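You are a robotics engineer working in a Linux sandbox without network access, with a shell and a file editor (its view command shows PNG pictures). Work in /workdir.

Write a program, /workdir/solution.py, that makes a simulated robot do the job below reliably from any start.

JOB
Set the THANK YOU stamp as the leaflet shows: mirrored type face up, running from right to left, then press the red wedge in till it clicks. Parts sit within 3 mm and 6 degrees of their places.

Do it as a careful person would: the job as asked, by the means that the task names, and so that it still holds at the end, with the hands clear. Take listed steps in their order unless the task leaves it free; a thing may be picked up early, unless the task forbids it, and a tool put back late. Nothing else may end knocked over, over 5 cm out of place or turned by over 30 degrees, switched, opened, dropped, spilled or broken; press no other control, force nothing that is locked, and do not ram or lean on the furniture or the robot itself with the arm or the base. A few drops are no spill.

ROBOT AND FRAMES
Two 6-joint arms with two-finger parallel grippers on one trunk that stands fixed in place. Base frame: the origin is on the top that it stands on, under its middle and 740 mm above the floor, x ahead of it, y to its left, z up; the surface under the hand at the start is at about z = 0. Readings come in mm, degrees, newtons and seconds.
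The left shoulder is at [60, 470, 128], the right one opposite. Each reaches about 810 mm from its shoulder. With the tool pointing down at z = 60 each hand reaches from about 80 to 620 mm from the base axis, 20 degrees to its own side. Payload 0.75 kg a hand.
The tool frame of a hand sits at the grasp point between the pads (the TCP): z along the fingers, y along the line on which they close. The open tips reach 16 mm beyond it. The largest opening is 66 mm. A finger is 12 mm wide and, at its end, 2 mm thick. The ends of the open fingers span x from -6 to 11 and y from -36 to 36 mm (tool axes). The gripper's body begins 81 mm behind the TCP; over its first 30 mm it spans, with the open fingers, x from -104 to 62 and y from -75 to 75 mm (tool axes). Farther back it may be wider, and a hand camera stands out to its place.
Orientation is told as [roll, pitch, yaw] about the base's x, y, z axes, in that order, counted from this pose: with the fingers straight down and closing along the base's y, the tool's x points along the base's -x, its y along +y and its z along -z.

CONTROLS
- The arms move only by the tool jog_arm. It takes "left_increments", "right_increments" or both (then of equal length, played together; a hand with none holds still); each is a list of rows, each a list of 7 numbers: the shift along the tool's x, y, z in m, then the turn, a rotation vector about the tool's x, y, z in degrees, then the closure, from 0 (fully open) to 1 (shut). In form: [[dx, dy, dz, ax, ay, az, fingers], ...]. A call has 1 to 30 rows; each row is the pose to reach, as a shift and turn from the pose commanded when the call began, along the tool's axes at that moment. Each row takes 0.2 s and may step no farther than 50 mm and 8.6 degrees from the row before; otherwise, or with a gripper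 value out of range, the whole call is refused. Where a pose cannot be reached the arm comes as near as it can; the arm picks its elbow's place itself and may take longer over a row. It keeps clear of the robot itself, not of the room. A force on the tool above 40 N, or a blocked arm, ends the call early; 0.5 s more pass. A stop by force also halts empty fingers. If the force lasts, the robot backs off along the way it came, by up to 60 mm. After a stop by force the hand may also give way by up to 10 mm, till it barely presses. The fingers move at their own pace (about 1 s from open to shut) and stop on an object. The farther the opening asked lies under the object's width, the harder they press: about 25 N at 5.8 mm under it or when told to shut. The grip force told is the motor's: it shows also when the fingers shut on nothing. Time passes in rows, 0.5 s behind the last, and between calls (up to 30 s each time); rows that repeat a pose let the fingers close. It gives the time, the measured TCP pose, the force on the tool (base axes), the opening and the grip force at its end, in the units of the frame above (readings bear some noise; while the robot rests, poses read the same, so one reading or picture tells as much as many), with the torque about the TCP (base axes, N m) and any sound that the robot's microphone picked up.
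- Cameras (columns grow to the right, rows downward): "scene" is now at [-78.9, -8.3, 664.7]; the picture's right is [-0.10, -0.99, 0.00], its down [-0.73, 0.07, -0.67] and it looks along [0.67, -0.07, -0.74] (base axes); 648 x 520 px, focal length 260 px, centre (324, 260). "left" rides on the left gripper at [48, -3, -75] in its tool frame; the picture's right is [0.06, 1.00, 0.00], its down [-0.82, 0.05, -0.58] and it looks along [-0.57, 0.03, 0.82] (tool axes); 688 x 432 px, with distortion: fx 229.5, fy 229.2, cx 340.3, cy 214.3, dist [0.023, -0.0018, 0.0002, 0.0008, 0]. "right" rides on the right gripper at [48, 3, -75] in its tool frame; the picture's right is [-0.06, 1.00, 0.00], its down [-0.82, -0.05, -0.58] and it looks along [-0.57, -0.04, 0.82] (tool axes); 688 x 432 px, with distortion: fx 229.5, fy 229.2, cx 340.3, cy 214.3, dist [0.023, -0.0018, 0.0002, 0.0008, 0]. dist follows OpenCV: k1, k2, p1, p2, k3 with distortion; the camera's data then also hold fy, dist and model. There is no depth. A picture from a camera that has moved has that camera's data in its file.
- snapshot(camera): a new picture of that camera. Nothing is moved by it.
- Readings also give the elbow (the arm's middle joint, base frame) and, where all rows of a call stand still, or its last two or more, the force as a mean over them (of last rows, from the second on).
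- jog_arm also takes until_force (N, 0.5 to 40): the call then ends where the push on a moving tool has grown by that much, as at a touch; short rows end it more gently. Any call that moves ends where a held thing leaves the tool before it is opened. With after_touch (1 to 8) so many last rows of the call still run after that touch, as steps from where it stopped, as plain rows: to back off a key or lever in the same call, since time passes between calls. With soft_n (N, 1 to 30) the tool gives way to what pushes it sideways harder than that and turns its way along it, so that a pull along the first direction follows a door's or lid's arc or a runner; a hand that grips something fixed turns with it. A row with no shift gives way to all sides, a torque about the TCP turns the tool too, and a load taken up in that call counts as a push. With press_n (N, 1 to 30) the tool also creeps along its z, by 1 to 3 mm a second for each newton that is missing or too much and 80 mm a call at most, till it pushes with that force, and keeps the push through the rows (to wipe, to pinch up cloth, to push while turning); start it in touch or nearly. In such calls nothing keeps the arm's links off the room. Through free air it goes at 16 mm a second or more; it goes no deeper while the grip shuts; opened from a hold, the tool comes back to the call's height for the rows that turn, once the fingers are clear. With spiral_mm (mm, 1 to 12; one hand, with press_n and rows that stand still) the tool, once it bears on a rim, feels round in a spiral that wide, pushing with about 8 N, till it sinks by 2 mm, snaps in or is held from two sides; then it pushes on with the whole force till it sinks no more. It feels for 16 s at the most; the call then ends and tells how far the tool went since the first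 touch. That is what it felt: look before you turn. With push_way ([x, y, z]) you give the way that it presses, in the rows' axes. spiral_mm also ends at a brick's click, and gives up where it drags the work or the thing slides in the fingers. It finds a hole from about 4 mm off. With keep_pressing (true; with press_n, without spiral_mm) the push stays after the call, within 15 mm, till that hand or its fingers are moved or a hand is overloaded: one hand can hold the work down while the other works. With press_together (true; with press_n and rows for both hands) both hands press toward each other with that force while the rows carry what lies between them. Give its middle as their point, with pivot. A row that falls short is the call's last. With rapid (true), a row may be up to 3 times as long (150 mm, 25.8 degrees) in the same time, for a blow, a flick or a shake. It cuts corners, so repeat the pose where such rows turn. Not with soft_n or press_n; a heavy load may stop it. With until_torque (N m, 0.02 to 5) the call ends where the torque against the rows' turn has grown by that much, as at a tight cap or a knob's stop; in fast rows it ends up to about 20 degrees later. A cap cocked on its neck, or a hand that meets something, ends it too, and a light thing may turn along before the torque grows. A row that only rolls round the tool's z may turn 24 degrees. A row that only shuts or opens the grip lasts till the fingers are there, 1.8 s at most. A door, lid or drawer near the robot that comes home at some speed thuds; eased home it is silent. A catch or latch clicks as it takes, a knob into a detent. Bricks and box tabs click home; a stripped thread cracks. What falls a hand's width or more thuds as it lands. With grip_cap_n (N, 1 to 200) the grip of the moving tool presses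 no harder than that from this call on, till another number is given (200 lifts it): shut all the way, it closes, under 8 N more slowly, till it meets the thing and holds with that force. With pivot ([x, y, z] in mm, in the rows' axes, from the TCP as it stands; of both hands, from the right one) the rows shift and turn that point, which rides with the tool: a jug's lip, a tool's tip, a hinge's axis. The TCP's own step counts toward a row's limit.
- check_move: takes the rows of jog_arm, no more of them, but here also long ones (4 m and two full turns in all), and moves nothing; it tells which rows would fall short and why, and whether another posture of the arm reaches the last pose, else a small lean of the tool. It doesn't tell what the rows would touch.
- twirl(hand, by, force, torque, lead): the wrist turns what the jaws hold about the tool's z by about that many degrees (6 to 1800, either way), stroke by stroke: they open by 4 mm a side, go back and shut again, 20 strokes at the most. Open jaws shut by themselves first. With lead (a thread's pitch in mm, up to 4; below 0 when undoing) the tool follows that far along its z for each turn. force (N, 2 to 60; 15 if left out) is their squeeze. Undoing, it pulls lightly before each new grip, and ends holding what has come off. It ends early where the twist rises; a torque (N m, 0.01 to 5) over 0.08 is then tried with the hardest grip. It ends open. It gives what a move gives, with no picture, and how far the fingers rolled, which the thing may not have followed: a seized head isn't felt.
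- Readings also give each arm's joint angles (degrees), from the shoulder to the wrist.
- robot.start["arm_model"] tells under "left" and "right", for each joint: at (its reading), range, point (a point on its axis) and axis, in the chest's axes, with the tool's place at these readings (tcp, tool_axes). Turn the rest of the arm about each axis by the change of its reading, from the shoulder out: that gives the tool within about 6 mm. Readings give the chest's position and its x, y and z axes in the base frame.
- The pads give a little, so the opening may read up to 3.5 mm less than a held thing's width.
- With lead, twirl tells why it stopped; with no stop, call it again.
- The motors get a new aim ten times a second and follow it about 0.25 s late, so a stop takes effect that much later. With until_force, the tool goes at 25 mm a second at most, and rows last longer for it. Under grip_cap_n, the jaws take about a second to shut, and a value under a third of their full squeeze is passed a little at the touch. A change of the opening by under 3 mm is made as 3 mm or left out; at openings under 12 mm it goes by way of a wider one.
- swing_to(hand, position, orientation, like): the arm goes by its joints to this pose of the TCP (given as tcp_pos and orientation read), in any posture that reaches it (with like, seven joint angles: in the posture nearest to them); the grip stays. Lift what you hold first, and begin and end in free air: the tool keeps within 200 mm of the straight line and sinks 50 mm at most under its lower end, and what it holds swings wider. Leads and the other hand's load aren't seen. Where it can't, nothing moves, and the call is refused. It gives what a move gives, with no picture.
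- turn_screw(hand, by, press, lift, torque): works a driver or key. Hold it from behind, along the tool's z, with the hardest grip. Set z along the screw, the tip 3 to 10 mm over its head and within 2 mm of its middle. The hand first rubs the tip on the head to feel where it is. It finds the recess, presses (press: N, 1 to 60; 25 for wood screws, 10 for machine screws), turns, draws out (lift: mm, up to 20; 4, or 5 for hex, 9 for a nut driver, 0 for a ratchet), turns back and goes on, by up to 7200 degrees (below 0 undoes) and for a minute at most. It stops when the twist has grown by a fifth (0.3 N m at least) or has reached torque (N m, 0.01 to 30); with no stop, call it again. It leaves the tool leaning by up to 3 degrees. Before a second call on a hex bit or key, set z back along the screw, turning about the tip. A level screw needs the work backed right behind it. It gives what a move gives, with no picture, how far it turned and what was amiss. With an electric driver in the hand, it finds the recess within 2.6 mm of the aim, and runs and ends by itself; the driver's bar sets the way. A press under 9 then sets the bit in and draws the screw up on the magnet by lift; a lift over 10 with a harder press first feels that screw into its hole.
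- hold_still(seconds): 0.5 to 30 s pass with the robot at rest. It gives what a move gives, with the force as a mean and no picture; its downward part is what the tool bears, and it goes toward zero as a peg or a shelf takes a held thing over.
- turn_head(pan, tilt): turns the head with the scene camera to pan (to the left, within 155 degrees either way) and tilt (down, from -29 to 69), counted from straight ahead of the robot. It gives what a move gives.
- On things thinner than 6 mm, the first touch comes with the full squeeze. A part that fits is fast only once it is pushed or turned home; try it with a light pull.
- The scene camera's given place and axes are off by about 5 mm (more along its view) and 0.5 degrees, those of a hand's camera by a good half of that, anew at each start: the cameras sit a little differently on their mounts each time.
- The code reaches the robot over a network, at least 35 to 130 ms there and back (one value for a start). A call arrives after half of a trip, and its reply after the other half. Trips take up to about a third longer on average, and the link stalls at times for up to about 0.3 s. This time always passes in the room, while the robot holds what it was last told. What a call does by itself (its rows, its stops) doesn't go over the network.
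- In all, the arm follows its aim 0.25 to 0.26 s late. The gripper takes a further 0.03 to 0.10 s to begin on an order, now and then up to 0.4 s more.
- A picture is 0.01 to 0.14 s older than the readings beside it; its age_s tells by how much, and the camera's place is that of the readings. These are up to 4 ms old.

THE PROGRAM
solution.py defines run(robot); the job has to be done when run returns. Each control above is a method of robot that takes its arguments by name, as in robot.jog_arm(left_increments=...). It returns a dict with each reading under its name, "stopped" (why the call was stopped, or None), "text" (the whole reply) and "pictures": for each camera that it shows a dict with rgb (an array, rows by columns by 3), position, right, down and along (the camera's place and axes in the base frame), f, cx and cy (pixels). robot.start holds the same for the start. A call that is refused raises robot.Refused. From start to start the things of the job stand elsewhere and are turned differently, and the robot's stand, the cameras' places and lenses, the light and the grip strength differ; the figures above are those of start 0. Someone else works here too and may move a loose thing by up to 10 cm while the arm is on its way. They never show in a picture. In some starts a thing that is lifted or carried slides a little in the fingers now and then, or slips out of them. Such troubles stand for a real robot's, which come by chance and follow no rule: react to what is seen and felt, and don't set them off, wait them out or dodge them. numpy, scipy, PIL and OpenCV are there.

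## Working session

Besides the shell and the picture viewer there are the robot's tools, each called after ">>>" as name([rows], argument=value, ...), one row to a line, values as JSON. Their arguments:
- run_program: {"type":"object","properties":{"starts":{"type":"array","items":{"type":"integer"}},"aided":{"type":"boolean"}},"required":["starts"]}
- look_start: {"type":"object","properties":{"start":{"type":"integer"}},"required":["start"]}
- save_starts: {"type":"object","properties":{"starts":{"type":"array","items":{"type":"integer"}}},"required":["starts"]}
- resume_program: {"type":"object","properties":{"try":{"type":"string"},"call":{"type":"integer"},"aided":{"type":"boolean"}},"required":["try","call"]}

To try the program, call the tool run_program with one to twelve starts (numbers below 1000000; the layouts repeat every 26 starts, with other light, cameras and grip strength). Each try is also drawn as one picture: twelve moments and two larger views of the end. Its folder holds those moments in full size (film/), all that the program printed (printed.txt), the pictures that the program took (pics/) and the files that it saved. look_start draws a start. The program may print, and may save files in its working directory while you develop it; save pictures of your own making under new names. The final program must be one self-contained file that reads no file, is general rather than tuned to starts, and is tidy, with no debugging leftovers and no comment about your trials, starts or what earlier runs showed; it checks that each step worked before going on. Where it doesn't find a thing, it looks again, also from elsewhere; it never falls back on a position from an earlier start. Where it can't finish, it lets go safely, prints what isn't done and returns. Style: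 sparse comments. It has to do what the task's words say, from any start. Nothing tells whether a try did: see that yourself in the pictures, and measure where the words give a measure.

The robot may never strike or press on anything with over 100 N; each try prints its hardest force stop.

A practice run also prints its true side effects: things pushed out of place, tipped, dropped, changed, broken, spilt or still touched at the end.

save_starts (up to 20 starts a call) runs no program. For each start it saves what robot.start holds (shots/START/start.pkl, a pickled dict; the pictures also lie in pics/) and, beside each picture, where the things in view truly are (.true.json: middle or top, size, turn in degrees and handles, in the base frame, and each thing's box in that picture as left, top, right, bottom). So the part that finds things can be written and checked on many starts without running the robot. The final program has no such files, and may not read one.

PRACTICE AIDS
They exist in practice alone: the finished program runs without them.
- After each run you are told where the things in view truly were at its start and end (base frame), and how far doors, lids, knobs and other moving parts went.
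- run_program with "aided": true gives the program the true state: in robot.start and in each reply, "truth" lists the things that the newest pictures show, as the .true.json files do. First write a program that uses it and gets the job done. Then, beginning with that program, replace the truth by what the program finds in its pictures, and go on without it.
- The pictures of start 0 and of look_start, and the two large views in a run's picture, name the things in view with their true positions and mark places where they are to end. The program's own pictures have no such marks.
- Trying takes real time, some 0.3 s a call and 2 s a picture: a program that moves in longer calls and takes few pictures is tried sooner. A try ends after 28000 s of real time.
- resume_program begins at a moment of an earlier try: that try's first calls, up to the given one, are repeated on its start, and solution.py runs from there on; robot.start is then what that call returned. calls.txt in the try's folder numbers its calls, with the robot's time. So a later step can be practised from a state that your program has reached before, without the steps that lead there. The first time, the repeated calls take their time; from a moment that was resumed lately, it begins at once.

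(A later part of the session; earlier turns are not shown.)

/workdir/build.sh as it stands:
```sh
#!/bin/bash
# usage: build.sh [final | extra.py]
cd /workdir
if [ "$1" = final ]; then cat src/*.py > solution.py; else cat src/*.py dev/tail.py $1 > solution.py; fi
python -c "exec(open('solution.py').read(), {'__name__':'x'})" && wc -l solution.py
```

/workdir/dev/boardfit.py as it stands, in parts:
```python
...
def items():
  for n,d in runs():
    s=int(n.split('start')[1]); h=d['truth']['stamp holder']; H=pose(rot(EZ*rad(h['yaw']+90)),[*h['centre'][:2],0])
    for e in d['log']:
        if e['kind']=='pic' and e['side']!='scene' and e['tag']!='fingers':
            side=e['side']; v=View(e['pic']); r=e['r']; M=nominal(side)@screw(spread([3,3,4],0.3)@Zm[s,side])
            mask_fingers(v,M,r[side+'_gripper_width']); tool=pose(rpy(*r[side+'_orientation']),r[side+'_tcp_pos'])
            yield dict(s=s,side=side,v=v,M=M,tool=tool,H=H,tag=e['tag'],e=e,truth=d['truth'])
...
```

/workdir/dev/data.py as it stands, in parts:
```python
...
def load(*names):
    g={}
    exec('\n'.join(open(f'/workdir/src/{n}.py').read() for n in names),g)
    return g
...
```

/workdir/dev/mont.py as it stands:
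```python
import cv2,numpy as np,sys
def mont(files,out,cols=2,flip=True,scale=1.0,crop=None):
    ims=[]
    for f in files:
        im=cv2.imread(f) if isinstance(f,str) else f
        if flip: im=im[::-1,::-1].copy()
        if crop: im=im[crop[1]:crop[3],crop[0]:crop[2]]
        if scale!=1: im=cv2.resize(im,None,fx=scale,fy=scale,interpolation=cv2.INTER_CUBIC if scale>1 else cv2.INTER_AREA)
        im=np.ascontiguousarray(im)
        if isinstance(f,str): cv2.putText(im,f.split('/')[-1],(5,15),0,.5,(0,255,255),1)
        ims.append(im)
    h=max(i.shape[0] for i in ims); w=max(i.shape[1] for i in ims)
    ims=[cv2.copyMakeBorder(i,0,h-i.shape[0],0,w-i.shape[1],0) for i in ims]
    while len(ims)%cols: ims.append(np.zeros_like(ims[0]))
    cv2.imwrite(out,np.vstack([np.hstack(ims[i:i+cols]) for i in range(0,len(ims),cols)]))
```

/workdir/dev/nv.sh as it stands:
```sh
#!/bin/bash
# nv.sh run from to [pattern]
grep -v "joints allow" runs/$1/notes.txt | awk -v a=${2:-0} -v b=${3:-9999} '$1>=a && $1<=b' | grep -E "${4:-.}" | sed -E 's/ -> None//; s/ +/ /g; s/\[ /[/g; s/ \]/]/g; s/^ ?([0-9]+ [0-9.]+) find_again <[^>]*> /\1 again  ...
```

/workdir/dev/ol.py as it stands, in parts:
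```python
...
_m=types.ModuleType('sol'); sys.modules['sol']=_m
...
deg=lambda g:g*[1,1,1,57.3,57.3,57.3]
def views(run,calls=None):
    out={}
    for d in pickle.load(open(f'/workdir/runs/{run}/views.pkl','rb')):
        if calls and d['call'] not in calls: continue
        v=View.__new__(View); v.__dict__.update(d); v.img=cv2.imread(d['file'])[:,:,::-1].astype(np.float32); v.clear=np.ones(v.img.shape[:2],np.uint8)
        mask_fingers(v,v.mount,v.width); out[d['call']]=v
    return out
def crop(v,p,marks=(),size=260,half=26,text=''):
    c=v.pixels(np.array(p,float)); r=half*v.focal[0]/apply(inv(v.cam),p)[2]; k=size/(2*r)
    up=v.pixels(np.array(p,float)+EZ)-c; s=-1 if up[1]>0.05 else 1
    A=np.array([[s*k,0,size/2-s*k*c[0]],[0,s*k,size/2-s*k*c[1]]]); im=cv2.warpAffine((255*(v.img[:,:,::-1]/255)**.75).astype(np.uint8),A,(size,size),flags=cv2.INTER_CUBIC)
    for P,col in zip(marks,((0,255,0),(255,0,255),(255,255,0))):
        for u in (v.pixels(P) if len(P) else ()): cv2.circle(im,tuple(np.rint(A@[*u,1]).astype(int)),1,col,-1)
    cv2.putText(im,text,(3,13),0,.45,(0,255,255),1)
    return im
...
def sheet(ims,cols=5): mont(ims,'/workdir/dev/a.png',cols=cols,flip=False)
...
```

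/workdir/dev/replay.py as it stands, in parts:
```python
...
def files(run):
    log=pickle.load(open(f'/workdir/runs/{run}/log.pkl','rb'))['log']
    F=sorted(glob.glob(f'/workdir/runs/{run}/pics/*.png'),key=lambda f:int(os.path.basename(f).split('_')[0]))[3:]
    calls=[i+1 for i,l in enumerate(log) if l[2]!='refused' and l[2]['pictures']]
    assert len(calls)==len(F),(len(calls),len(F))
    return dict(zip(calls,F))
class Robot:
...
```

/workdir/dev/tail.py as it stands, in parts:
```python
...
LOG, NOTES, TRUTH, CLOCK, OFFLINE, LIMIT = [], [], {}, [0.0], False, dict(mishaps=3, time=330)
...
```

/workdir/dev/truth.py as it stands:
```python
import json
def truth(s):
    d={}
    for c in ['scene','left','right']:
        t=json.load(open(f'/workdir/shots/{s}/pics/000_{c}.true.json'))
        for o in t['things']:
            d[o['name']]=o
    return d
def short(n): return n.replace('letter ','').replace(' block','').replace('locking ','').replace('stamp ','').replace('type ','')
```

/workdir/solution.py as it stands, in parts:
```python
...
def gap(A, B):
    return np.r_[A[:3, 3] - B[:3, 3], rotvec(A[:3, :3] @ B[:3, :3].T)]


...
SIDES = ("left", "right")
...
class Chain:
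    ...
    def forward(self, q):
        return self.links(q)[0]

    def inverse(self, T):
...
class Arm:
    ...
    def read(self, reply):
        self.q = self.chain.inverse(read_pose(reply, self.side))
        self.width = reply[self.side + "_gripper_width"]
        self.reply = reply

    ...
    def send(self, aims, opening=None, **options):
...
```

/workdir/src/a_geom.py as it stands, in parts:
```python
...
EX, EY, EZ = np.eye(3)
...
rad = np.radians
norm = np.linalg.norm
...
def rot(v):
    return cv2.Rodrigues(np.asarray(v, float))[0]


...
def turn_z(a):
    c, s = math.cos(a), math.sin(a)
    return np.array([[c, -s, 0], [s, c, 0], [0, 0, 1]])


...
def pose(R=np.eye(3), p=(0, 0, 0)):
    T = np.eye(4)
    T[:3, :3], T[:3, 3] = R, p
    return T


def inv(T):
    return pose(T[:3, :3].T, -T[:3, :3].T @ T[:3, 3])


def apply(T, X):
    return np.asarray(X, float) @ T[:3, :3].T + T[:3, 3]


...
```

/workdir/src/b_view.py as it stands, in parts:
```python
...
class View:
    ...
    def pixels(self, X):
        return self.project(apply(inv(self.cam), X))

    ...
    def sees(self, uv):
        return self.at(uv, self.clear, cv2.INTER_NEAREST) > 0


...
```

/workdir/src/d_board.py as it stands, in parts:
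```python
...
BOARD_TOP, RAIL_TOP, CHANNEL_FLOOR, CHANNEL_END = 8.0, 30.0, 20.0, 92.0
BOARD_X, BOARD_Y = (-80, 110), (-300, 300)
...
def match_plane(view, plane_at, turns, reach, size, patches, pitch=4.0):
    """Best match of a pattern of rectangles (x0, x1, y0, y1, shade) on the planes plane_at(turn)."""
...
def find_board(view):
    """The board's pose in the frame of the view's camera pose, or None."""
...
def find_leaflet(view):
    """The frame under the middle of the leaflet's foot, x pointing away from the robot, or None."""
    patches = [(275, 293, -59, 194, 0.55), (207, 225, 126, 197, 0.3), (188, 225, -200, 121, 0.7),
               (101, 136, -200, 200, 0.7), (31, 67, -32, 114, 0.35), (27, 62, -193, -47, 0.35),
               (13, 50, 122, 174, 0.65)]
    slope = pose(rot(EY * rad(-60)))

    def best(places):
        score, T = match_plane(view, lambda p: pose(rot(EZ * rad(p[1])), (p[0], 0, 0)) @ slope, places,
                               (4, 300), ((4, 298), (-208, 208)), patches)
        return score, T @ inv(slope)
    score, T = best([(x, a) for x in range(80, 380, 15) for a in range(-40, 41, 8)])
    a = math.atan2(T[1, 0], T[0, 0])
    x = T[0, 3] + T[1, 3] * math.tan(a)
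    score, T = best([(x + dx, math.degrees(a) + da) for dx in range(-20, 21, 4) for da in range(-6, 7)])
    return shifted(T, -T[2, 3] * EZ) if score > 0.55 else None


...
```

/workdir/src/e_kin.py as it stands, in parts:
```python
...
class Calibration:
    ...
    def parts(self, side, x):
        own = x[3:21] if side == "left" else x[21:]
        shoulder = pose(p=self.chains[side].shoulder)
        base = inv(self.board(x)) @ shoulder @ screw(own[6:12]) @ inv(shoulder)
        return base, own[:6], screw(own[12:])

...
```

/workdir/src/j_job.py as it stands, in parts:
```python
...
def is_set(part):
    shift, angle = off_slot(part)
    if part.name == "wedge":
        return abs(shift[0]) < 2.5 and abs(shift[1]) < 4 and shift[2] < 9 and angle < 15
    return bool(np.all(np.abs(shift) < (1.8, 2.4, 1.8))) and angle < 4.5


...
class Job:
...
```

View /workdir/dev/a.png

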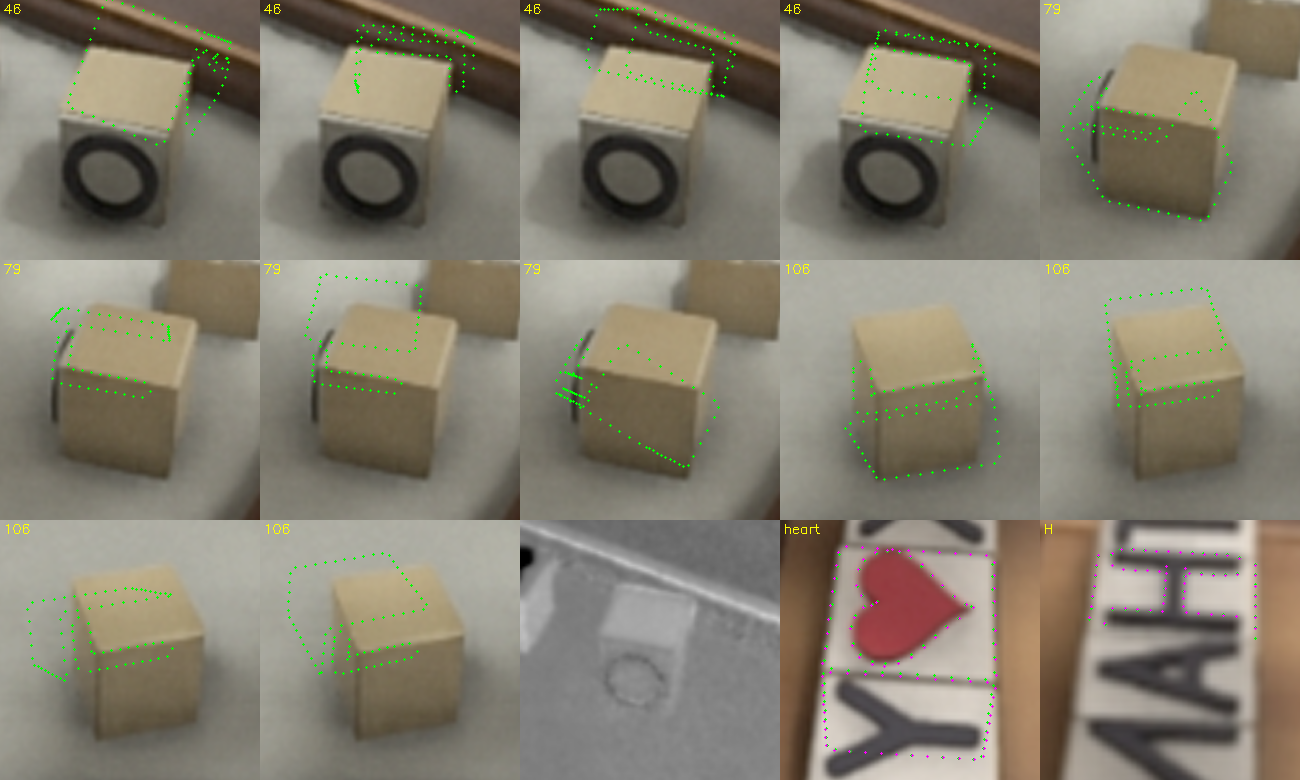

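```bash
cd /workdir; cat > dev/x_wedge.py <<'E'
Job.next_part = lambda self: None if 'wedge' in self.parts and is_set(self.parts['wedge']) else 'wedge'
_pw = Job.press_wedge
def pw(self):
    self.n = getattr(self, 'n', 0) + 1
    if self.n > 2: raise TimeoutError('pressed twice')
    _pw(self)
Job.press_wedge = pw
LIMIT.update(time=260, mishaps=2)
E
./build.sh dev/x_wedge.py
```

```text
1630 solution.py
```

>>> run_program(starts=[7,8,13], aided=true)

```text
start 7: the program ran to its end; ended at 261 s after 146 calls; force stops 0; side effects: none; picture: runs/011_start7/film.png
truly, at the start (base frame, mm): letter t block middle [322.0, 298.0, 12.0], turned 22.0 degrees; letter h block middle [307.0, -304.0, 20.0], turned -96.0 degrees; letter a block middle [201.0, -266.0, 20.0], turned -97.0 degrees; letter n block middle [253.0, 270.0, 12.0], turned -94.0 degrees; letter k block middle [202.0, -357.0, 12.0], turned -106.0 degrees; heart block middle [259.0, 217.0, 20.0], turned -77.0 degrees; letter y block middle [390.0, 247.0, 12.0], turned 115.0 degrees; letter o block middle [157.0, 185.0, 12.0], turned 91.0 degrees; letter u block middle [292.0, -221.0, 20.0], turned -161.0 degrees; locking wedge middle [212.0, -197.0, 15.0], turned 62.0 degrees; leaflet middle [477.0, -21.0, 133.0], turned -89.0 degrees; stamp holder middle [252.0, -43.0, 19.0], turned -90.0 degrees; type board middle [267.0, -43.0, 8.0], turned -90.0 degrees; letter l block middle [307.0, -256.0, 20.0], turned -87.0 degrees; letter e block middle [227.0, 170.0, 20.0], turned -95.0 degrees
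truly, at the end (base frame, mm): letter t block middle [326.0, 329.0, 12.0], turned 0.0 degrees; letter h block middle [303.0, -245.0, 20.0], turned -96.0 degrees; letter a block middle [197.0, -207.0, 20.0], turned -97.0 degrees; letter n block middle [250.0, 327.0, 12.0], turned -90.0 degrees; letter k block middle [202.0, -357.0, 12.0], turned -106.0 degrees; heart block middle [256.0, 276.0, 20.0], turned -77.0 degrees; letter y block middle [390.0, 247.0, 12.0], turned 115.0 degrees; letter o block middle [156.0, 185.0, 12.0], turned 90.0 degrees; letter u block middle [288.0, -163.0, 20.0], turned -162.0 degrees; locking wedge middle [193.0, 18.0, 15.0], turned 150.0 degrees; stamp holder middle [248.0, 18.0, 19.0], turned -90.0 degrees; type board middle [263.0, 17.0, 8.0], turned -90.0 degrees; letter e block middle [224.0, 229.0, 20.0], turned -95.0 degrees; letter l block middle [303.0, -198.0, 20.0], turned -87.0 degrees; leaflet middle [477.0, -21.0, 133.0], turned -89.0 degrees
CK[0] > LIMIT['time']: raise TimeoutError('dev limit')
                                                                                         ^^^^^^^^^^^^^^^^^^^^^^^^^^^^^^^
TimeoutError: dev limit

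calls 146 sim 261 real 360 cpu 21 mishaps ['146ack (most recent call last):\n  File "solutio']

start 8: the program ran to its end; ended at 13 s after 13 calls; force stops 0; side effects: none; picture: runs/011_start8/film.png
truly, at the start (base frame, mm): letter t block middle [263.0, 337.0, 12.0], turned -48.0 degrees; letter h block middle [105.0, -249.0, 20.0], turned -101.0 degrees; letter a block middle [213.0, -319.0, 12.0], turned -104.0 degrees; letter n block middle [122.0, 186.0, 20.0], turned 87.0 degrees; letter k block middle [99.0, -139.0, 20.0], turned -74.0 degrees; heart block middle [159.0, 267.0, 20.0], turned 168.0 degrees; letter y block middle [192.0, 346.0, 12.0], turned -48.0 degrees; letter o block middle [297.0, 268.0, 12.0], turned 83.0 degrees; letter u block middle [165.0, -190.0, 20.0], turned 3.0 degrees; locking wedge middle [168.0, -265.0, 15.0], turned 135.0 degrees; leaflet middle [427.0, 15.0, 133.0], turned -80.0 degrees; letter l block middle [207.0, -206.0, 20.0], turned -87.0 degrees; letter e block middle [127.0, 220.0, 20.0], turned -95.0 degrees; stamp holder middle [152.0, 7.0, 19.0], turned -90.0 degrees; type board middle [167.0, 7.0, 8.0], turned -90.0 degrees
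truly, at the end (base frame, mm): letter t block middle [263.0, 337.0, 12.0], turned -48.0 degrees; letter h block middle [105.0, -249.0, 20.0], turned -101.0 degrees; letter a block middle [213.0, -319.0, 12.0], turned -104.0 degrees; letter n block middle [122.0, 186.0, 20.0], turned 87.0 degrees; letter k block middle [99.0, -139.0, 20.0], turned -74.0 degrees; heart block middle [159.0, 267.0, 20.0], turned 168.0 degrees; letter y block middle [192.0, 346.0, 12.0], turned -48.0 degrees; letter o block middle [297.0, 268.0, 12.0], turned 83.0 degrees; letter u block middle [165.0, -190.0, 20.0], turned 3.0 degrees; locking wedge middle [168.0, -265.0, 15.0], turned 135.0 degrees; letter l block middle [207.0, -206.0, 20.0], turned -87.0 degrees; letter e block middle [127.0, 220.0, 20.0], turned -95.0 degrees; leaflet middle [427.0, 15.0, 133.0], turned -80.0 degrees; stamp holder middle [152.0, 7.0, 19.0], turned -90.0 degrees; type board middle [167.0, 7.0, 8.0], turned -90.0 degrees
Not done: the board and the leaflet weren't found
olids(without), *blanks])
                  ^^^^^^^^^^^^^^^^^^^^^^^^^^^^^^^^^^^^^^^^^^^^^^^^^^^^^^^^^^^^^^^^^^^^^^^^^^^^^^^^^^^^^^^^^^^^^^^^
TypeError: Value after * must be an iterable, not NoneType

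calls 13 sim 13 real 27 cpu 5 mishaps []

start 13: the program ran to its end; ended at 264 s after 128 calls; force stops 0; side effects: none; picture: runs/011_start13/film.png
truly, at the start (base frame, mm): letter t block middle [441.0, 306.0, 12.0], turned 146.0 degrees; letter h block middle [185.0, -292.0, 12.0], turned -81.0 degrees; letter a block middle [314.0, -321.0, 12.0], turned -172.0 degrees; letter n block middle [270.0, 352.0, 12.0], turned 11.0 degrees; letter k block middle [382.0, -259.0, 20.0], turned 126.0 degrees; heart block middle [329.0, 177.0, 20.0], turned 25.0 degrees; letter y block middle [439.0, 199.0, 12.0], turned 5.0 degrees; letter o block middle [315.0, 357.0, 12.0], turned 58.0 degrees; letter u block middle [210.0, -201.0, 12.0], turned -11.0 degrees; locking wedge middle [303.0, -211.0, 15.0], turned -63.0 degrees; letter l block middle [357.0, -206.0, 20.0], turned -87.0 degrees; stamp holder middle [302.0, 7.0, 19.0], turned -90.0 degrees; type board middle [317.0, 7.0, 8.0], turned -90.0 degrees; letter e block middle [277.0, 220.0, 20.0], turned -95.0 degrees; leaflet middle [578.0, -89.0, 133.0], turned -92.0 degrees
truly, at the end (base frame, mm): letter t block middle [441.0, 306.0, 12.0], turned 146.0 degrees; letter h block middle [185.0, -292.0, 12.0], turned -81.0 degrees; letter a block middle [314.0, -321.0, 12.0], turned -172.0 degrees; letter n block middle [270.0, 352.0, 12.0], turned 11.0 degrees; letter k block middle [380.0, -245.0, 20.0], turned 126.0 degrees; heart block middle [328.0, 191.0, 20.0], turned 25.0 degrees; letter y block middle [439.0, 199.0, 12.0], turned 5.0 degrees; letter o block middle [315.0, 357.0, 12.0], turned 58.0 degrees; letter u block middle [209.0, -201.0, 12.0], turned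 -9.0 degrees; locking wedge middle [301.0, 103.0, 27.0], turned -129.0 degrees; stamp holder middle [301.0, 22.0, 19.0], turned -90.0 degrees; type board middle [316.0, 22.0, 8.0], turned -90.0 degrees; letter l block middle [356.0, -192.0, 20.0], turned -87.0 degrees; leaflet middle [578.0, -89.0, 133.0], turned -92.0 degrees; letter e block middle [276.0, 234.0, 20.0], turned -95.0 degrees
CK[0] > LIMIT['time']: raise TimeoutError('dev limit')
                                                                                         ^^^^^^^^^^^^^^^^^^^^^^^^^^^^^^^
TimeoutError: dev limit

calls 128 sim 264 real 354 cpu 20 mishaps ['128ack (most recent call last):\n  File "solutio']
```

```bash
cd /workdir; W=180 dev/nv.sh 011_start7 36 146 | grep -v look_at | head -70
```

```text
 37 66.4 lower [-37.3 -149.8 46.6] az-119 lean0 1.2 miss [-0.9 -0. -0.]  F[0.4, 1.5, 3.0] 
 38 67.7 go [-37.3 -149.8 29.6] az-119 lean0 8 miss [-0.4 0.5 -0.7]  F[0.4, 1.6, 2.7] 
 39 68.7 grip 0 23.0 
39 68.7 took True 
 39 68.7 > set_aside right [-54. -90. 15.] az0 lean90
 40 72.7 travel [-49.3 -90. 48.8] az180 lean0 miss [0.6 0.1 -2.5]  F[0.9, 2.0, 3.2] 
 41 72.7 see_load True [-0.7 0. -1.5 -0.2 2.4 -0.] err [0. -0.1 0.9]
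 42 74.1 lower [-50.5 -90. 34.4] az180 lean2 3 miss [0.5 -0.2 -1.5]  F[1.2, 1.3, 2.5] 
 43 75.2 go [-50.5 -90. 26.2] az180 lean2 5 miss [-0.4 -0.2 2.3]  F[-0.2, -1.6, 6.4] 
 44 76.2 grip 31.0 30.9 
 45 77.6 go [-51.1 -89.6 69.1] az-179 lean3 miss [-0.6 0. -0.2]  F[0.0, -0.2, -4.3] 
46 77.6 again view[-103. -89. 142.] -> <wedge [-54.5 -90.3 16.3] yaw-11 tilt87 m0.00 q0.69 n2 | err [-0.5 -0.3 1.3] yaw0 tilt90> 
 46 77.6 plan [-54.5 -90.3 16.3] az-11 lean87 -> <right ('wedge', 'right', 0, 36) cost13.0 open36 aside [66. 90. 18.5] az-90 lean0> (0.8s)
 46 77.6 > take <wedge [-54.5 -90.3 16.3] yaw-11 tilt87 m0.00 q0.69 n2 | err [-0.5 -0.3 1.3] yaw0 tilt90> <right ('wedge', 'right', 0, 36) cost13.0 open36 aside [66. 90. 18.5] az-9
 48 86.9 travel [-98.5 -91.3 58.7] az-0 lean42 36.0 miss [-1.6 -1.3 0.7]  F[-0.1, 1.6, 3.7] 
49 86.9 again view[-114. -94. 148.] -> <wedge [-54.5 -90.4 16.1] yaw-12 tilt86 m0.00 q0.65 n3 | err [-0.5 -0.4 1.1] yaw0 tilt90> 
 53 92.6 lower [-79.9 -90.9 37.6] az-0 lean41 1.2 miss [0.4 -0.5 -1.1]  F[0.2, 1.2, 2.7] 
 54 93.9 go [-68.6 -90.6 24.9] az-0 lean41 8 miss [0.1 0.4 0.2]  F[-0.7, 0.7, 2.1] 
 55 95.3 grip 0 23.0 
55 95.3 took True 
 55 95.3 > set_aside right [66. 90. 18.5] az-90 lean0
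 56 101.1 travel [66. 81.9 53.1] az-90 lean45 miss [-0.5 -1.2 -0.4]  F[1.4, 0.9, 2.2] 
 57 101.1 see_load False [0. 0. 0. 0. 0. 0.] err [-0.3 -1.3 -0.1]
 58 102.4 lower [66. 81.9 40.1] az-90 lean45 3 miss [-0.2 -0.9 0.]  F[1.1, 0.8, 3.4] 
 59 103.8 go [66. 81.9 31.9] az-90 lean45 5 miss [0.1 -0.5 1.6]  F[0.5, 1.4, 3.4] 
 60 104.7 grip 31.0 30.9 
 61 106.1 go [65.9 80.4 72.6] az-90 lean45 miss [-0.8 0.7 2.7]  F[0.0, 1.4, -5.1] 
62 106.1 again view[64. -6. 95.] -> <wedge [66.3 89.9 18.5] yaw-89 tilt0 flat m0.00 q0.52 n2 | err [0.3 -0.1 -0.] yaw-89 tilt0> 
 62 106.1 plan [66.3 89.9 18.5] az-89 lean0 -> <left ('wedge', 'left', 0, 32) cost0.8 open36 FINAL [0. 84. 30.5] az-90 lean0> 
 62 106.1 > take <wedge [66.3 89.9 18.5] yaw-89 tilt0 flat m0.00 q0.52 n2 | err [0.3 -0.1 -0.] yaw-89 tilt0> <left ('wedge', 'left', 0, 32) cost0.8 open36 FINAL [0. 84. 30.5] az-90
 64 115.7 travel [66.2 96.4 81.5] az-89 lean0 36.0 miss [-1. -0.9 -1.]  F[0.4, -0.9, 3.4] 
65 115.7 again view[68. 48. 157.] -> <wedge [66.4 89.8 18.5] yaw-89 tilt0 flat m0.00 q0.59 n3 | err [0.4 -0.2 0.] yaw-89 tilt0> 
 69 121.3 lower [66.2 96.3 53.5] az-89 lean0 1.2 miss [-0.4 -0.4 1.6]  F[1.6, -1.0, 2.9] 
 70 122.7 go [66.2 96.3 36.5] az-89 lean0 8 miss [0.5 0.2 1.1]  F[0.8, -1.0, 2.1] 
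 71 123.8 grip 0 23.0 
71 123.8 took True 
 71 123.8 > set_in_row left [0. 84. 30.5] az-90 lean0
 72 126.6 travel [-0. 90.6 81.6] az-90 lean0 miss [-0.9 -1.3 0.4]  F[-0.3, -0.6, 2.9] 
 73 126.6 see_load True [0.8 0.1 -1.8 0. -0.2 -0.] err [-0.1 0. -0.4]
 74 127.9 lower [0.1 91.5 63.8] az-90 lean0 1.5 miss [0.5 -0.3 -0.8]  F[0.7, -1.2, 3.5] 
 75 127.9 see_load True [-0. -0. 0.2 -0.1 0.3 0.1] err [0.5 -0.2 -0.5]
 76 129.2 lower [0. 91.3 61.] az-90 lean0 0.8 miss [-0.3 -0.6 1.2]  F[-2.3, 5.1, -1.5] 
 77 130.6 go [0. 91.3 48.] az-90 lean0 6 miss [-0.2 0.5 1.]  F[0.4, -1.3, 3.3] 
 78 131.5 grip 31.0 30.9 
 79 132.9 go [0.2 92.4 89.] az-90 lean0 miss [-0.3 -0.2 0.9]  F[1.0, -0.5, -4.2] 
80 132.9 again view[2. 45. 166.] -> <wedge [-0.1 84.8 30.5] yaw-90 tilt0 flat m0.00 q0.75 n2 | err [-0.1 0.8 -2.] yaw-90 tilt0> 
80 132.9 again view[2. 45. 166.] -> <wedge [-0.1 84.7 30.5] yaw-90 tilt0 flat m0.00 q0.75 n1 | err [-0.1 0.7 -2.] yaw-90 tilt0> 
 80 132.9 > press_wedge
 82 142.7 travel [-4.6 84.7 77.] az0 lean0 0 miss [-0.5 0.3 -0.7]  F[1.0, -1.8, 3.8] 
 83 143.9 lower [-4.6 84.7 61.] az0 lean0 1 miss [0.6 0.6 0.8]  F[-0.7, -1.9, 2.4] 
 84 145.2 go [-4.6 84.7 56.] az0 lean0 4 miss [0.6 -0.7 2.9]  F[0.4, -1.0, 9.9] 
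 86 150.2 go [-6. 75.1 81.4] az-0 lean3 miss [0.5 15.9 -34.4]  F[0.5, -0.7, -4.8] 
 87 151.8 grip 66.0 65.6 
 88 151.8 look True [2.6 -0.3 0.1 0. 0. 0.1]
88 151.8 again view[45. 89. 127.] 
 88 151.8 > survey wedge
 93 164.2 travel [4.5 60. 111.] az180 lean0 66.0 miss [0.9 0.2 -1.3]  F[0.9, -1.8, 3.0] 
 94 164.2 look True [-10.8 2.2 0. 0. -0. 0.4]
 95 168.1 travel [0. 69.8 96.6] az100 lean15 66.0 miss [-0. -0.5 -0.1]  F[1.0, 0.1, 2.9] 
 97 171.2 travel [15.8 258.1 124.8] az150 lean0 66.0 miss [0.2 -0.1 0.6]  F[-0.3, -1.0, 3.2] 
 98 171.2 examine [7.4 260.5 20.5] -> <heart [7.1 259. 20.5] yaw-77 tilt0 flat m0.96 q0.78 n1 | err [-0.9 1. -0.] yaw-77 tilt0> 
 98 171.2 examine [1.9 301.8 12.5] -> <N [1.5 310.1 12.5] yaw90 tilt0 flat m0.91 q0.56 n1 | err [-0.5 1.1 0.] yaw-90 tilt0> 
 99 173.4 travel [80.7 301.9 116.8] az150 lean0 66.0 miss [-1.4 0.1 0.6]  F[1.2, -1.0, 2.7] 
100 173.4 examine [72.3 304.3 12.5] -> <T [77.1 312.5 12.5] yaw0 tilt0 flat m0.95 q0.63 n1 | err [-0.9 1.5 0.] yaw0 tilt0> 
100 173.4 examine [-27.3 208.4 20.5] -> <E [-24.8 211.8 20.5] yaw-95 tilt0 flat m0.90 q0.70 n1 | err [-0.8 0.8 -0.] yaw-95 tilt0> 
101 177.0 travel [-88.9 184.1 118.2] az90 lean15 66.0 miss [0. 0.2 0.4]  F[0.5, -0.1, 4.4] 
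102 177.0 examine [-91.1 171.1 12.5] -> <O [-91.9 167.6 12.5] yaw90 tilt0 flat m0.94 q0.81 n1 | err [0.1 0.6 -0.] yaw90 tilt0> 
103 179.6 travel [2.7 85.6 138.2] az90 lean15 66.0 miss [-0.2 0.2 -0.8]  F[1.0, -0.8, 3.5] 
105 185.0 travel [-29.5 57.6 80.4] az-150 lean25 66.0 miss [0.8 -1.7 0.]  F[-0.3, -1.1, 3.6] 
106 185.0 examine [0.6 72.5 32.5] -> <wedge [0.3 73.9 27.] yaw-95 tilt90 flat m0.00 q0.48 n2 | err [-0.7 0.9 0.] yaw-6 tilt90> (1.2s)
```

```bash
cd /workdir; python - <<'E'
import pickle
for run in ('011_start7','011_start13'):
    L=pickle.load(open(f'runs/{run}/log.pkl','rb'))['log']
    for i,(n,kw,r) in enumerate(L):
        if 'press_n' in kw:
            for j in (i-1,i):
                r=L[j][2]; s='left' if 'left_increments' in kw else 'right'
                print(run,j+1,r['time'],r[s+'_tcp_pos'],r[s+'_orientation'],r[s+'_wrist_force'],r[s+'_gripper_width'],[ (t['centre'],t['tilt'],t['foot_top_z']) for t in r['truth'] if 'wedge' in t['name'] or 'holder' in t['name']])
            print({k:v for k,v in kw.items() if 'incr' not in k}, [l for l in r['text'].split('\n') if not l.startswith(('left_','right_','chest','head'))])
E
W=180 dev/nv.sh 011_start13 50 146 'again|see_load|press|MISH|go' | head -30
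```

```text
011_start7 84 145.2 [257.0, 46.7, 56.9] [-4.2, 2.4, 176.1] [0.4, -1.0, 9.9] 0.0 [([252.0, 41.0, 32.0], 3, [21.0, 43.0]), ([252.0, -43.0, 19.0], 0, [8.0, 30.0])]
011_start7 85 148.8 [254.4, 37.7, 33.8] [-1.4, 3.3, 175.3] [-1.4, -0.8, 30.4] 0.0 [([251.0, 49.0, 27.0], 90, [20.0, 34.0]), ([251.0, -33.0, 19.0], 0, [8.0, 30.0])]
{'press_n': 30, 'push_way': [-0.0, -0.0, 1.0]} ['time: 148.8', "left joints allow a turn about the tool's z of: [60.0, -290.0]"]
011_start13 74 130.4 [302.2, 86.8, 57.5] [-2.8, 3.8, 175.4] [0.3, -2.8, 9.5] 0.0 [([302.0, 90.0, 32.0], 3, [21.0, 43.0]), ([302.0, 6.0, 19.0], 0, [8.0, 30.0])]
011_start13 75 133.9 [299.9, 78.3, 34.5] [-0.7, 4.5, 174.4] [-5.0, 0.2, 32.5] 0.0 [([301.0, 97.0, 27.0], 90, [20.0, 34.0]), ([301.0, 16.0, 19.0], 0, [8.0, 30.0])]
{'press_n': 30, 'push_way': [-0.0, -0.0, 1.0]} ['time: 133.9', "left joints allow a turn about the tool's z of: [50.0, -290.0]"]
 51 94.0 go [-65.1 83.5 25.5] az31 lean46 5 miss [0.8 0.1 1.4]  F[-1.3, -1.0, 3.5] 
 53 96.3 go [-64.9 82.7 65.2] az30 lean46 miss [1.4 1.2 3.4]  F[0.3, 1.4, -5.3] 
54 96.3 again view[-83. 73. 153.] -> <wedge [-52.9 90.2 18.5] yaw-149 tilt0 flat m0.00 q0.81 n2 | err [0.1 0.2 -0.] yaw-150 tilt0> 
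58 109.2 again view[-14. 114. 159.] -> <wedge [-52.9 90.2 18.5] yaw-149 tilt0 flat m0.00 q0.74 n3 | err [0.1 0.2 -0.] yaw-150 tilt0> 
 61 112.9 go [-55.1 88.9 36.5] az31 lean0 8 miss [0.6 0. -0.]  F[1.3, -1.4, 2.7] 
 64 117.8 see_load True [-0.1 0. -0.5 -0.1 4.3 0.2] err [-0.3 0.2 -1.2]
 66 119.1 see_load True [-0.2 0.1 0.7 -0.1 0.7 0.2] err [-0.5 -0.5 -1.5]
 68 121.7 go [-0. 84. 48.7] az90 lean5 6 miss [0. 0.2 0.7]  F[0.6, -0.7, 4.3] 
 70 124.0 go [-0.1 84.2 90.7] az91 lean5 miss [-0.5 0.6 0.2]  F[-0.1, -0.6, -4.4] 
71 124.0 again view[-2. 139. 163.] -> <wedge [0. 83.4 30.5] yaw-90 tilt0 flat m0.00 q0.53 n2 | err [0. -1.6 -2.] yaw-91 tilt0> 
71 124.0 again view[-2. 139. 163.] -> <wedge [0. 83.5 30.5] yaw-90 tilt0 flat m0.00 q0.53 n1 | err [0. -1.5 -2.] yaw-91 tilt0> 
 71 124.0 > press_wedge
 74 130.4 go [-4.5 83.5 56.] az0 lean0 4 miss [0.5 -1.3 3.4]  F[0.3, -2.8, 9.5] 
 76 135.3 go [-5.3 74.2 81.6] az-0 lean3 miss [2.4 12.9 -29.]  F[0.3, -0.7, -3.7] 
78 136.8 again view[47. 86. 131.] 
```

```bash
cd /workdir/dev; export OMP_NUM_THREADS=1; (python replay.py 011_start7 &  python replay.py 011_start13; wait) 2>&1 | grep '^011'; python - <<'E'
from ol import *
ims=[]
for run in ('011_start7','011_start13'):
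    V=views(run); p=np.array([0,86,25.])
    vs=sorted([v for v in V.values() if v.sees(v.pixels(p[None]))[0] and apply(inv(v.cam),p)[2]>30],key=lambda v:norm(v.cam[:3,3]-p))[:40]
    vs=[v for v in vs if v.call<=88][:6]
    for v in vs:
        m=np.array([(x,y,z) for x in (-12.5,12.5) for y in (75,92) for z in (20,30)])
        ims.append(crop(v,p,[m],text='%d %s'%(v.call,v.cam[:3,3].round()),size=330,half=24))
sheet(ims,4)
E
```

```text
011_start13 44
011_start7 41
```

View /workdir/dev/a.png

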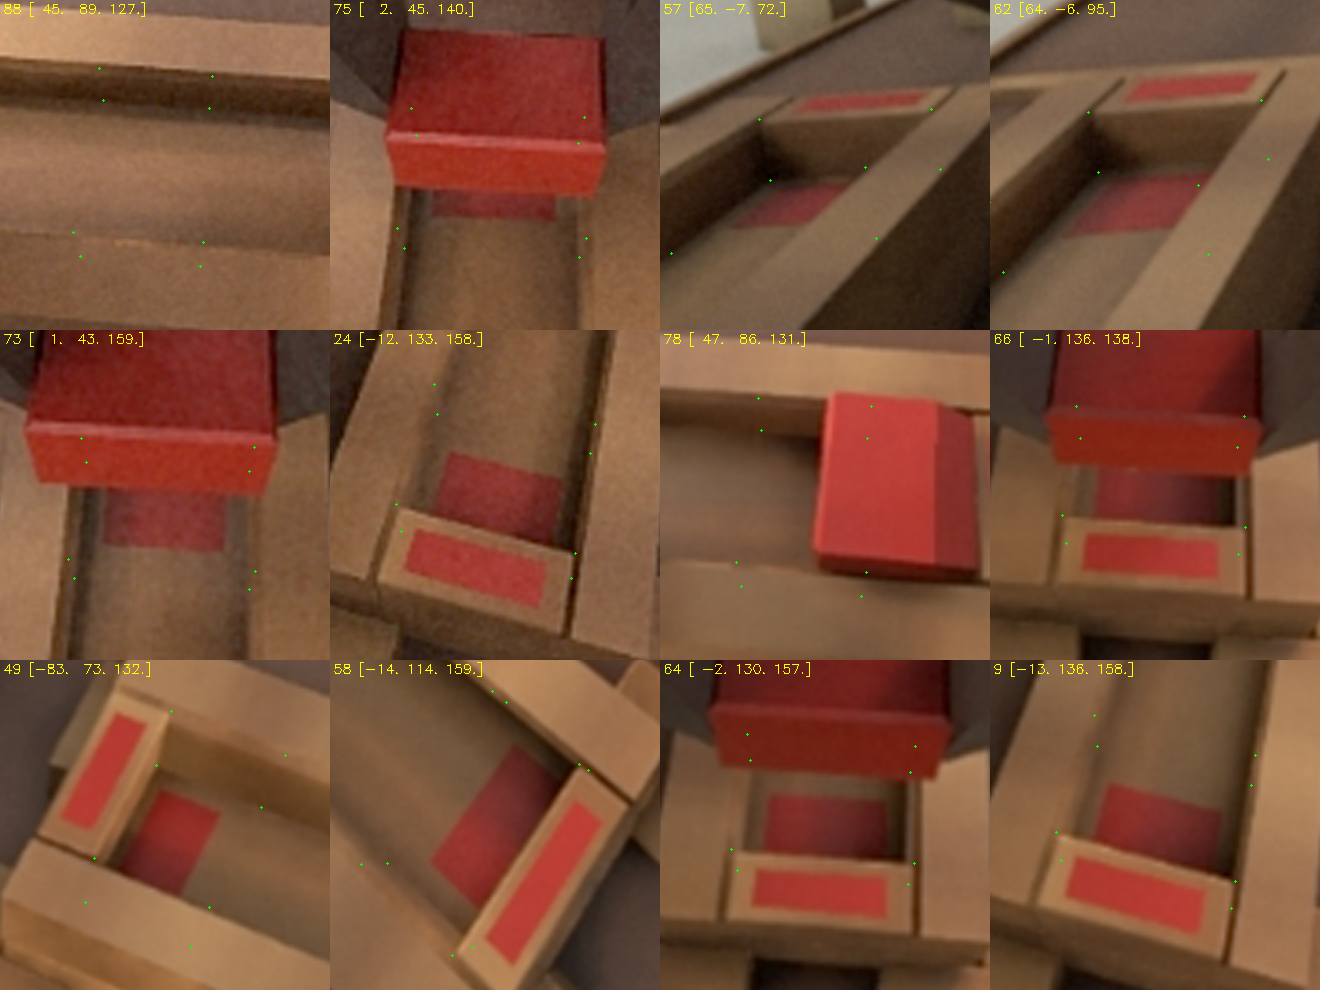

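```bash
cd /workdir; W=150 dev/nv.sh 011_start7 107 146 'go|lower|look |MISH|plan|grip' | head -30; cat > dev/stiff.py <<'E'
from ol import *
import replay as R
rows={s:[] for s in SIDES}
for run in ('010_start4','010_start20','011_start7','011_start13'):
    m=types.ModuleType('s2'); sys.modules['s2']=m; G=m.__dict__
    exec(open(f'/workdir/runs/{run}/solution.py').read(),G); G['OFFLINE']=True
    A=G['Arm']; send=A.send
    def spy(self,aims,opening=None,**o):
        ok=self.synced; send(self,aims,opening,**o)
        if ok and not o:
            r=self.reply; rows[self.side].append((self.chain.inverse(self.aim),self.q,r[self.side+'_wrist_force'],r[self.side+'_wrist_torque']))
    A.send=spy; G['print']=lambda *a:0; G['run'](R.Robot(run))
pickle.dump(rows,open('stiff.pkl','wb'))
E
cd dev; OMP_NUM_THREADS=1 python stiff.py; cat > stiff2.py <<'E'
from ol import *
rows=pickle.load(open('stiff.pkl','rb')); np.set_printoptions(precision=2)
for s in SIDES:
    c=Chain(s); X=[];Y=[]
    for qa,q,F,M in rows[s]:
        J=np.array([gap(c.forward(q+d),c.forward(q)) for d in np.eye(6)*1e-4]).T/1e-4
        X.append(q-qa); Y.append(J.T@np.r_[np.array(F)/1000,M])
    X=np.array(X);Y=np.array(Y); print(s,len(X))
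    for j in range(6):
        A=np.c_[X[:,j],np.ones(len(X))]; k=np.linalg.lstsq(A,Y[:,j],rcond=None)[0]
        print(j,'K Nm/rad %.1f off %.2f res %.2f  range deg'%(k[0],k[1],(Y[:,j]-A@k).std()),np.degrees([X[:,j].min(),X[:,j].max()]),'tau',np.array([Y[:,j].min(),Y[:,j].max()]))
E
python stiff2.py
```

```text
117 205.8 plan [0.3 73.9 27.] az-95 lean90 -> <left ('wedge', 'left', 0, 160) cost41.4 open28 aside [-54. 0. 15.] az-30 lean90> (2.5s)
122 216.6 lower [4.8 73.9 58.5] az180 lean0 1.2 miss [-0.3 -0.3 1.]  F[1.4, -1.1, 3.1] 
123 217.9 go [4.8 73.9 41.5] az180 lean0 8 miss [1.4 -0.3 0.2]  F[-0.7, -0.8, 3.6] 
124 219.0 grip 0 20.2 
127 225.9 lower [-57.1 -5. 34.6] az60 lean0 3 miss [-0.6 -0.3 0.6]  F[0.4, -2.1, 2.6] 
128 227.2 go [-57.1 -5. 26.4] az60 lean0 5 miss [-0. -0.4 1.7]  F[-0.2, -1.8, 9.7] 
129 228.5 grip 28.2 28.2 
130 229.9 go [-57. -5.3 68.4] az60 lean0 miss [-2.6 -1.1 -2.1]  F[0.6, -0.7, -5.6] 
131 229.9 plan [-53.7 -0.8 15.] az103 lean90 -> <left ('wedge', 'left', 0, 40) cost38.7 open36 aside [-54. 0. 15.] az-30 lean90> (2.9s)
135 239.9 lower [-57.6 1.5 46.5] az-30 lean0 1.2 miss [0.5 -0.7 -0.3]  F[0.6, -2.2, 2.8] 
136 241.3 go [-57.6 1.5 29.5] az-30 lean0 8 miss [0.2 1.2 -0.4]  F[0.5, -0.7, 2.6] 
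137 242.3 grip 0 23.0 
140 246.1 lower [-58.1 2.6 36.] az-30 lean0 3 miss [-0.1 -0.5 1.2]  F[-0.4, -1.6, 2.4] 
141 247.5 go [-58.1 2.6 27.8] az-30 lean0 5 miss [-0.4 0.2 0.7]  F[-0.3, -3.0, 6.5] 
142 248.5 grip 31.0 30.9 
143 249.9 go [-58.6 3.2 69.6] az-30 lean1 miss [-0.3 1.5 0.1]  F[-0.4, -2.2, -5.0] 
144 249.9 plan [-54.2 0.1 15.] az-38 lean90 -> <left ('wedge', 'left', 0, 8) cost38.7 open36 aside [-54. 45. 15.] az-30 lean90> (3.6s)
left 164
0 K Nm/rad 15.0 off 0.00 res 0.25  range deg [-0.41  0.57] tau [-0.71  0.74]
1 K Nm/rad 76.3 off -1.32 res 0.81  range deg [-0.17  2.34] tau [-4.49  2.41]
2 K Nm/rad 126.0 off -1.06 res 0.78  range deg [-0.59  1.11] tau [-3.18  3.74]
3 K Nm/rad -0.3 off -0.03 res 0.13  range deg [-0.47  0.54] tau [-0.47  0.28]
4 K Nm/rad 30.6 off -0.07 res 0.54  range deg [-0.55  0.82] tau [-1.84  3.04]
5 K Nm/rad 0.7 off -0.00 res 0.03  range deg [-0.69  0.73] tau [-0.09  0.07]
right 220
0 K Nm/rad 19.9 off 0.01 res 0.26  range deg [-0.51  0.76] tau [-0.81  0.8 ]
1 K Nm/rad 159.5 off -2.25 res 1.64  range deg [-2.57  2.24] tau [-14.08   2.88]
2 K Nm/rad 195.4 off -1.41 res 1.05  range deg [-1.68  1.11] tau [-9.4   2.66]
3 K Nm/rad -3.5 off 0.00 res 0.16  range deg [-1.12  0.99] tau [-0.48  0.66]
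4 K Nm/rad 33.0 off -0.20 res 0.67  range deg [-0.55  1.21] tau [-2.78  2.03]
5 K Nm/rad -0.1 off -0.01 res 0.03  range deg [-0.82  1.08] tau [-0.11  0.06]
```

```bash
cd /workdir/dev; python - <<'E'
from ol import *
import replay as R
r=R.Robot('011_start8'); ims=[]
for i,(n,kw,rep) in enumerate(r.log):
    if n=='snapshot' and kw['camera']=='scene':
        im=cv2.imread(r.files[i+1]); v=View({**rep['pictures']['scene'],'rgb':im[:,:,::-1]})
        patches = [(*BOARD_X, *BOARD_Y, 0.25), (-23, 23, -101, 101, 0.55)]
        score, T = match_plane(v, lambda a: pose(rot(EZ * rad(a)), (280, 0, BOARD_TOP)), range(-45, 46, 3),(240, 240), ((-104, 136), (-324, 324)), patches)
        b=find_board(v); print(i+1,score,T[:3,3],b is not None and b[:3,3])
        if b is not None:
            v.cam=inv(b)@v.cam; print(find_leaflet(v) is not None)
        ims.append(im)
sheet(ims[:2],2)
E
```

```text
5 0.8700363039970398 [136.   4.   8.] [140.    6.3  -6.2]
False
7 0.874743640422821 [136.   4.   8.] [138.6   5.9  -5.1]
False
9 0.8698378205299377 [136.   0.   8.] [138.8   1.7  -4. ]
False
11 0.8665326833724976 [136.   8.   8.] [140.4  10.2  -5.8]
False
13 0.8675626516342163 [136.   4.   8.] [139.9   6.   -6.1]
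False
```

View /workdir/dev/a.png

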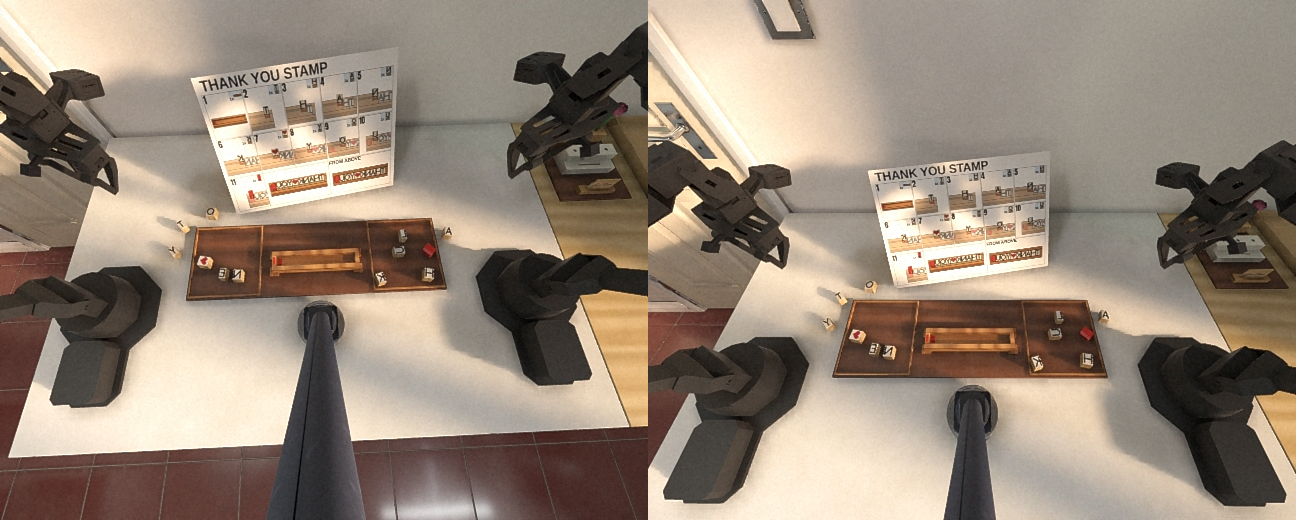

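```bash
cd /workdir/dev; cat > t7.py <<'E'
from ol import *
import ol, replay as R
from truth import truth
def scenes():
    for s in range(26):
        st=pickle.load(open(f'/workdir/shots/{s}/start.pkl','rb')); yield 's%d'%s,s,View(st['pictures']['scene'])
    for run in sorted(glob.glob('/workdir/runs/0[1-9]*_start*')):
        run=os.path.basename(run)
        if not os.path.exists(f'/workdir/runs/{run}/log.pkl'): continue
        r=R.Robot(run); yield run,int(run.split('start')[1])%26,View({**r.log[4][2]['pictures']['scene'],'rgb':cv2.imread(r.files[5])[:,:,::-1]})
if __name__=='__main__':
  mp=ol._m.match_plane; last=[0]
  def spy(*a,**k):
    r=mp(*a,**k); last[0]=r[0]; return r
  ol._m.match_plane=spy
  for n,s,v in scenes():
    t=truth(s); h=t['stamp holder']; H=pose(turn_z(rad(h['yaw']+90)),[*h['centre'][:2],0]); L=t['leaflet']
    b=find_board(v); sb=last[0]
    if b is None: print(n,'no board',sb); continue
    v.cam=inv(b)@v.cam; F=find_leaflet(v)
    g=deg(gap(F,inv(H)@pose(turn_z(rad(L['yaw']+90)),[*L['centre'][:2],0])@pose(p=(-96.5,0,0)))) if F is not None else None
    print(n,'%.2f %.2f'%(sb,last[0]),None if g is None else g[[0,1,5]].round(0),end=' | ')
E
sed -i 's/if score > 0.55 else None/if score > 0.2 else None/' ../src/d_board.py; OMP_NUM_THREADS=1 python t7.py
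```

```text
s0 0.88 0.32 [340. 188. -48.] | s1 0.86 0.40 [ 3. -1.  0.] | s2 0.92 0.30 [-195. -206.  -33.] | s3 0.89 0.42 [3. 1. 0.] | s4 0.88 0.32 [ 2. -1.  1.] | s5 0.90 0.30 [-176.  -22.  -30.] | s6 0.83 0.36 [ 2. -1.  1.] | s7 0.90 0.41 [ 3. -0.  0.] | s8 0.87 0.35 [-133.  172.   -6.] | s9 0.84 0.30 [ 6. -1.  1.] | s10 0.92 0.36 [ 4.  3. -1.] | s11 0.93 0.34 [ 2. -0.  1.] | s12 0.88 0.28 [5. 5. 0.] | s13 0.85 0.35 [2. 1. 1.] | s14 0.92 0.28 [ 3. -3.  1.] | s15 0.91 0.36 [ 5.  1. -1.] | s16 0.92 0.36 [ 7.  3. -1.] | s17 0.89 0.43 [ 2. -0. -0.] | s18 0.91 0.80 [ 5. -0.  0.] | s19 0.92 0.41 [ 4. -2.  1.] | s20 0.93 0.34 [ 5. -1.  1.] | s21 0.92 0.34 [4. 1. 0.] | s22 0.90 0.81 [ 4.  1. -0.] | s23 0.88 0.42 [ 4.  2. -0.] | s24 0.91 0.30 [-184. -243.  -32.] | s25 0.91 0.48 [ 5. -0. -1.] | 010_start1 0.89 0.80 [ 3. -1.  0.] | 010_start14 0.91 0.82 [2. 1. 0.] | 010_start20 0.92 0.78 [ 3. -1. -0.] | 010_start4 0.89 0.81 [ 2. -1.  0.] | 011_start13 0.83 0.78 [4. 1. 0.] | 011_start7 0.89 0.82 [ 3. -0.  0.] | 011_start8 0.87 0.49 [ 6.  1. -0.] | 
```

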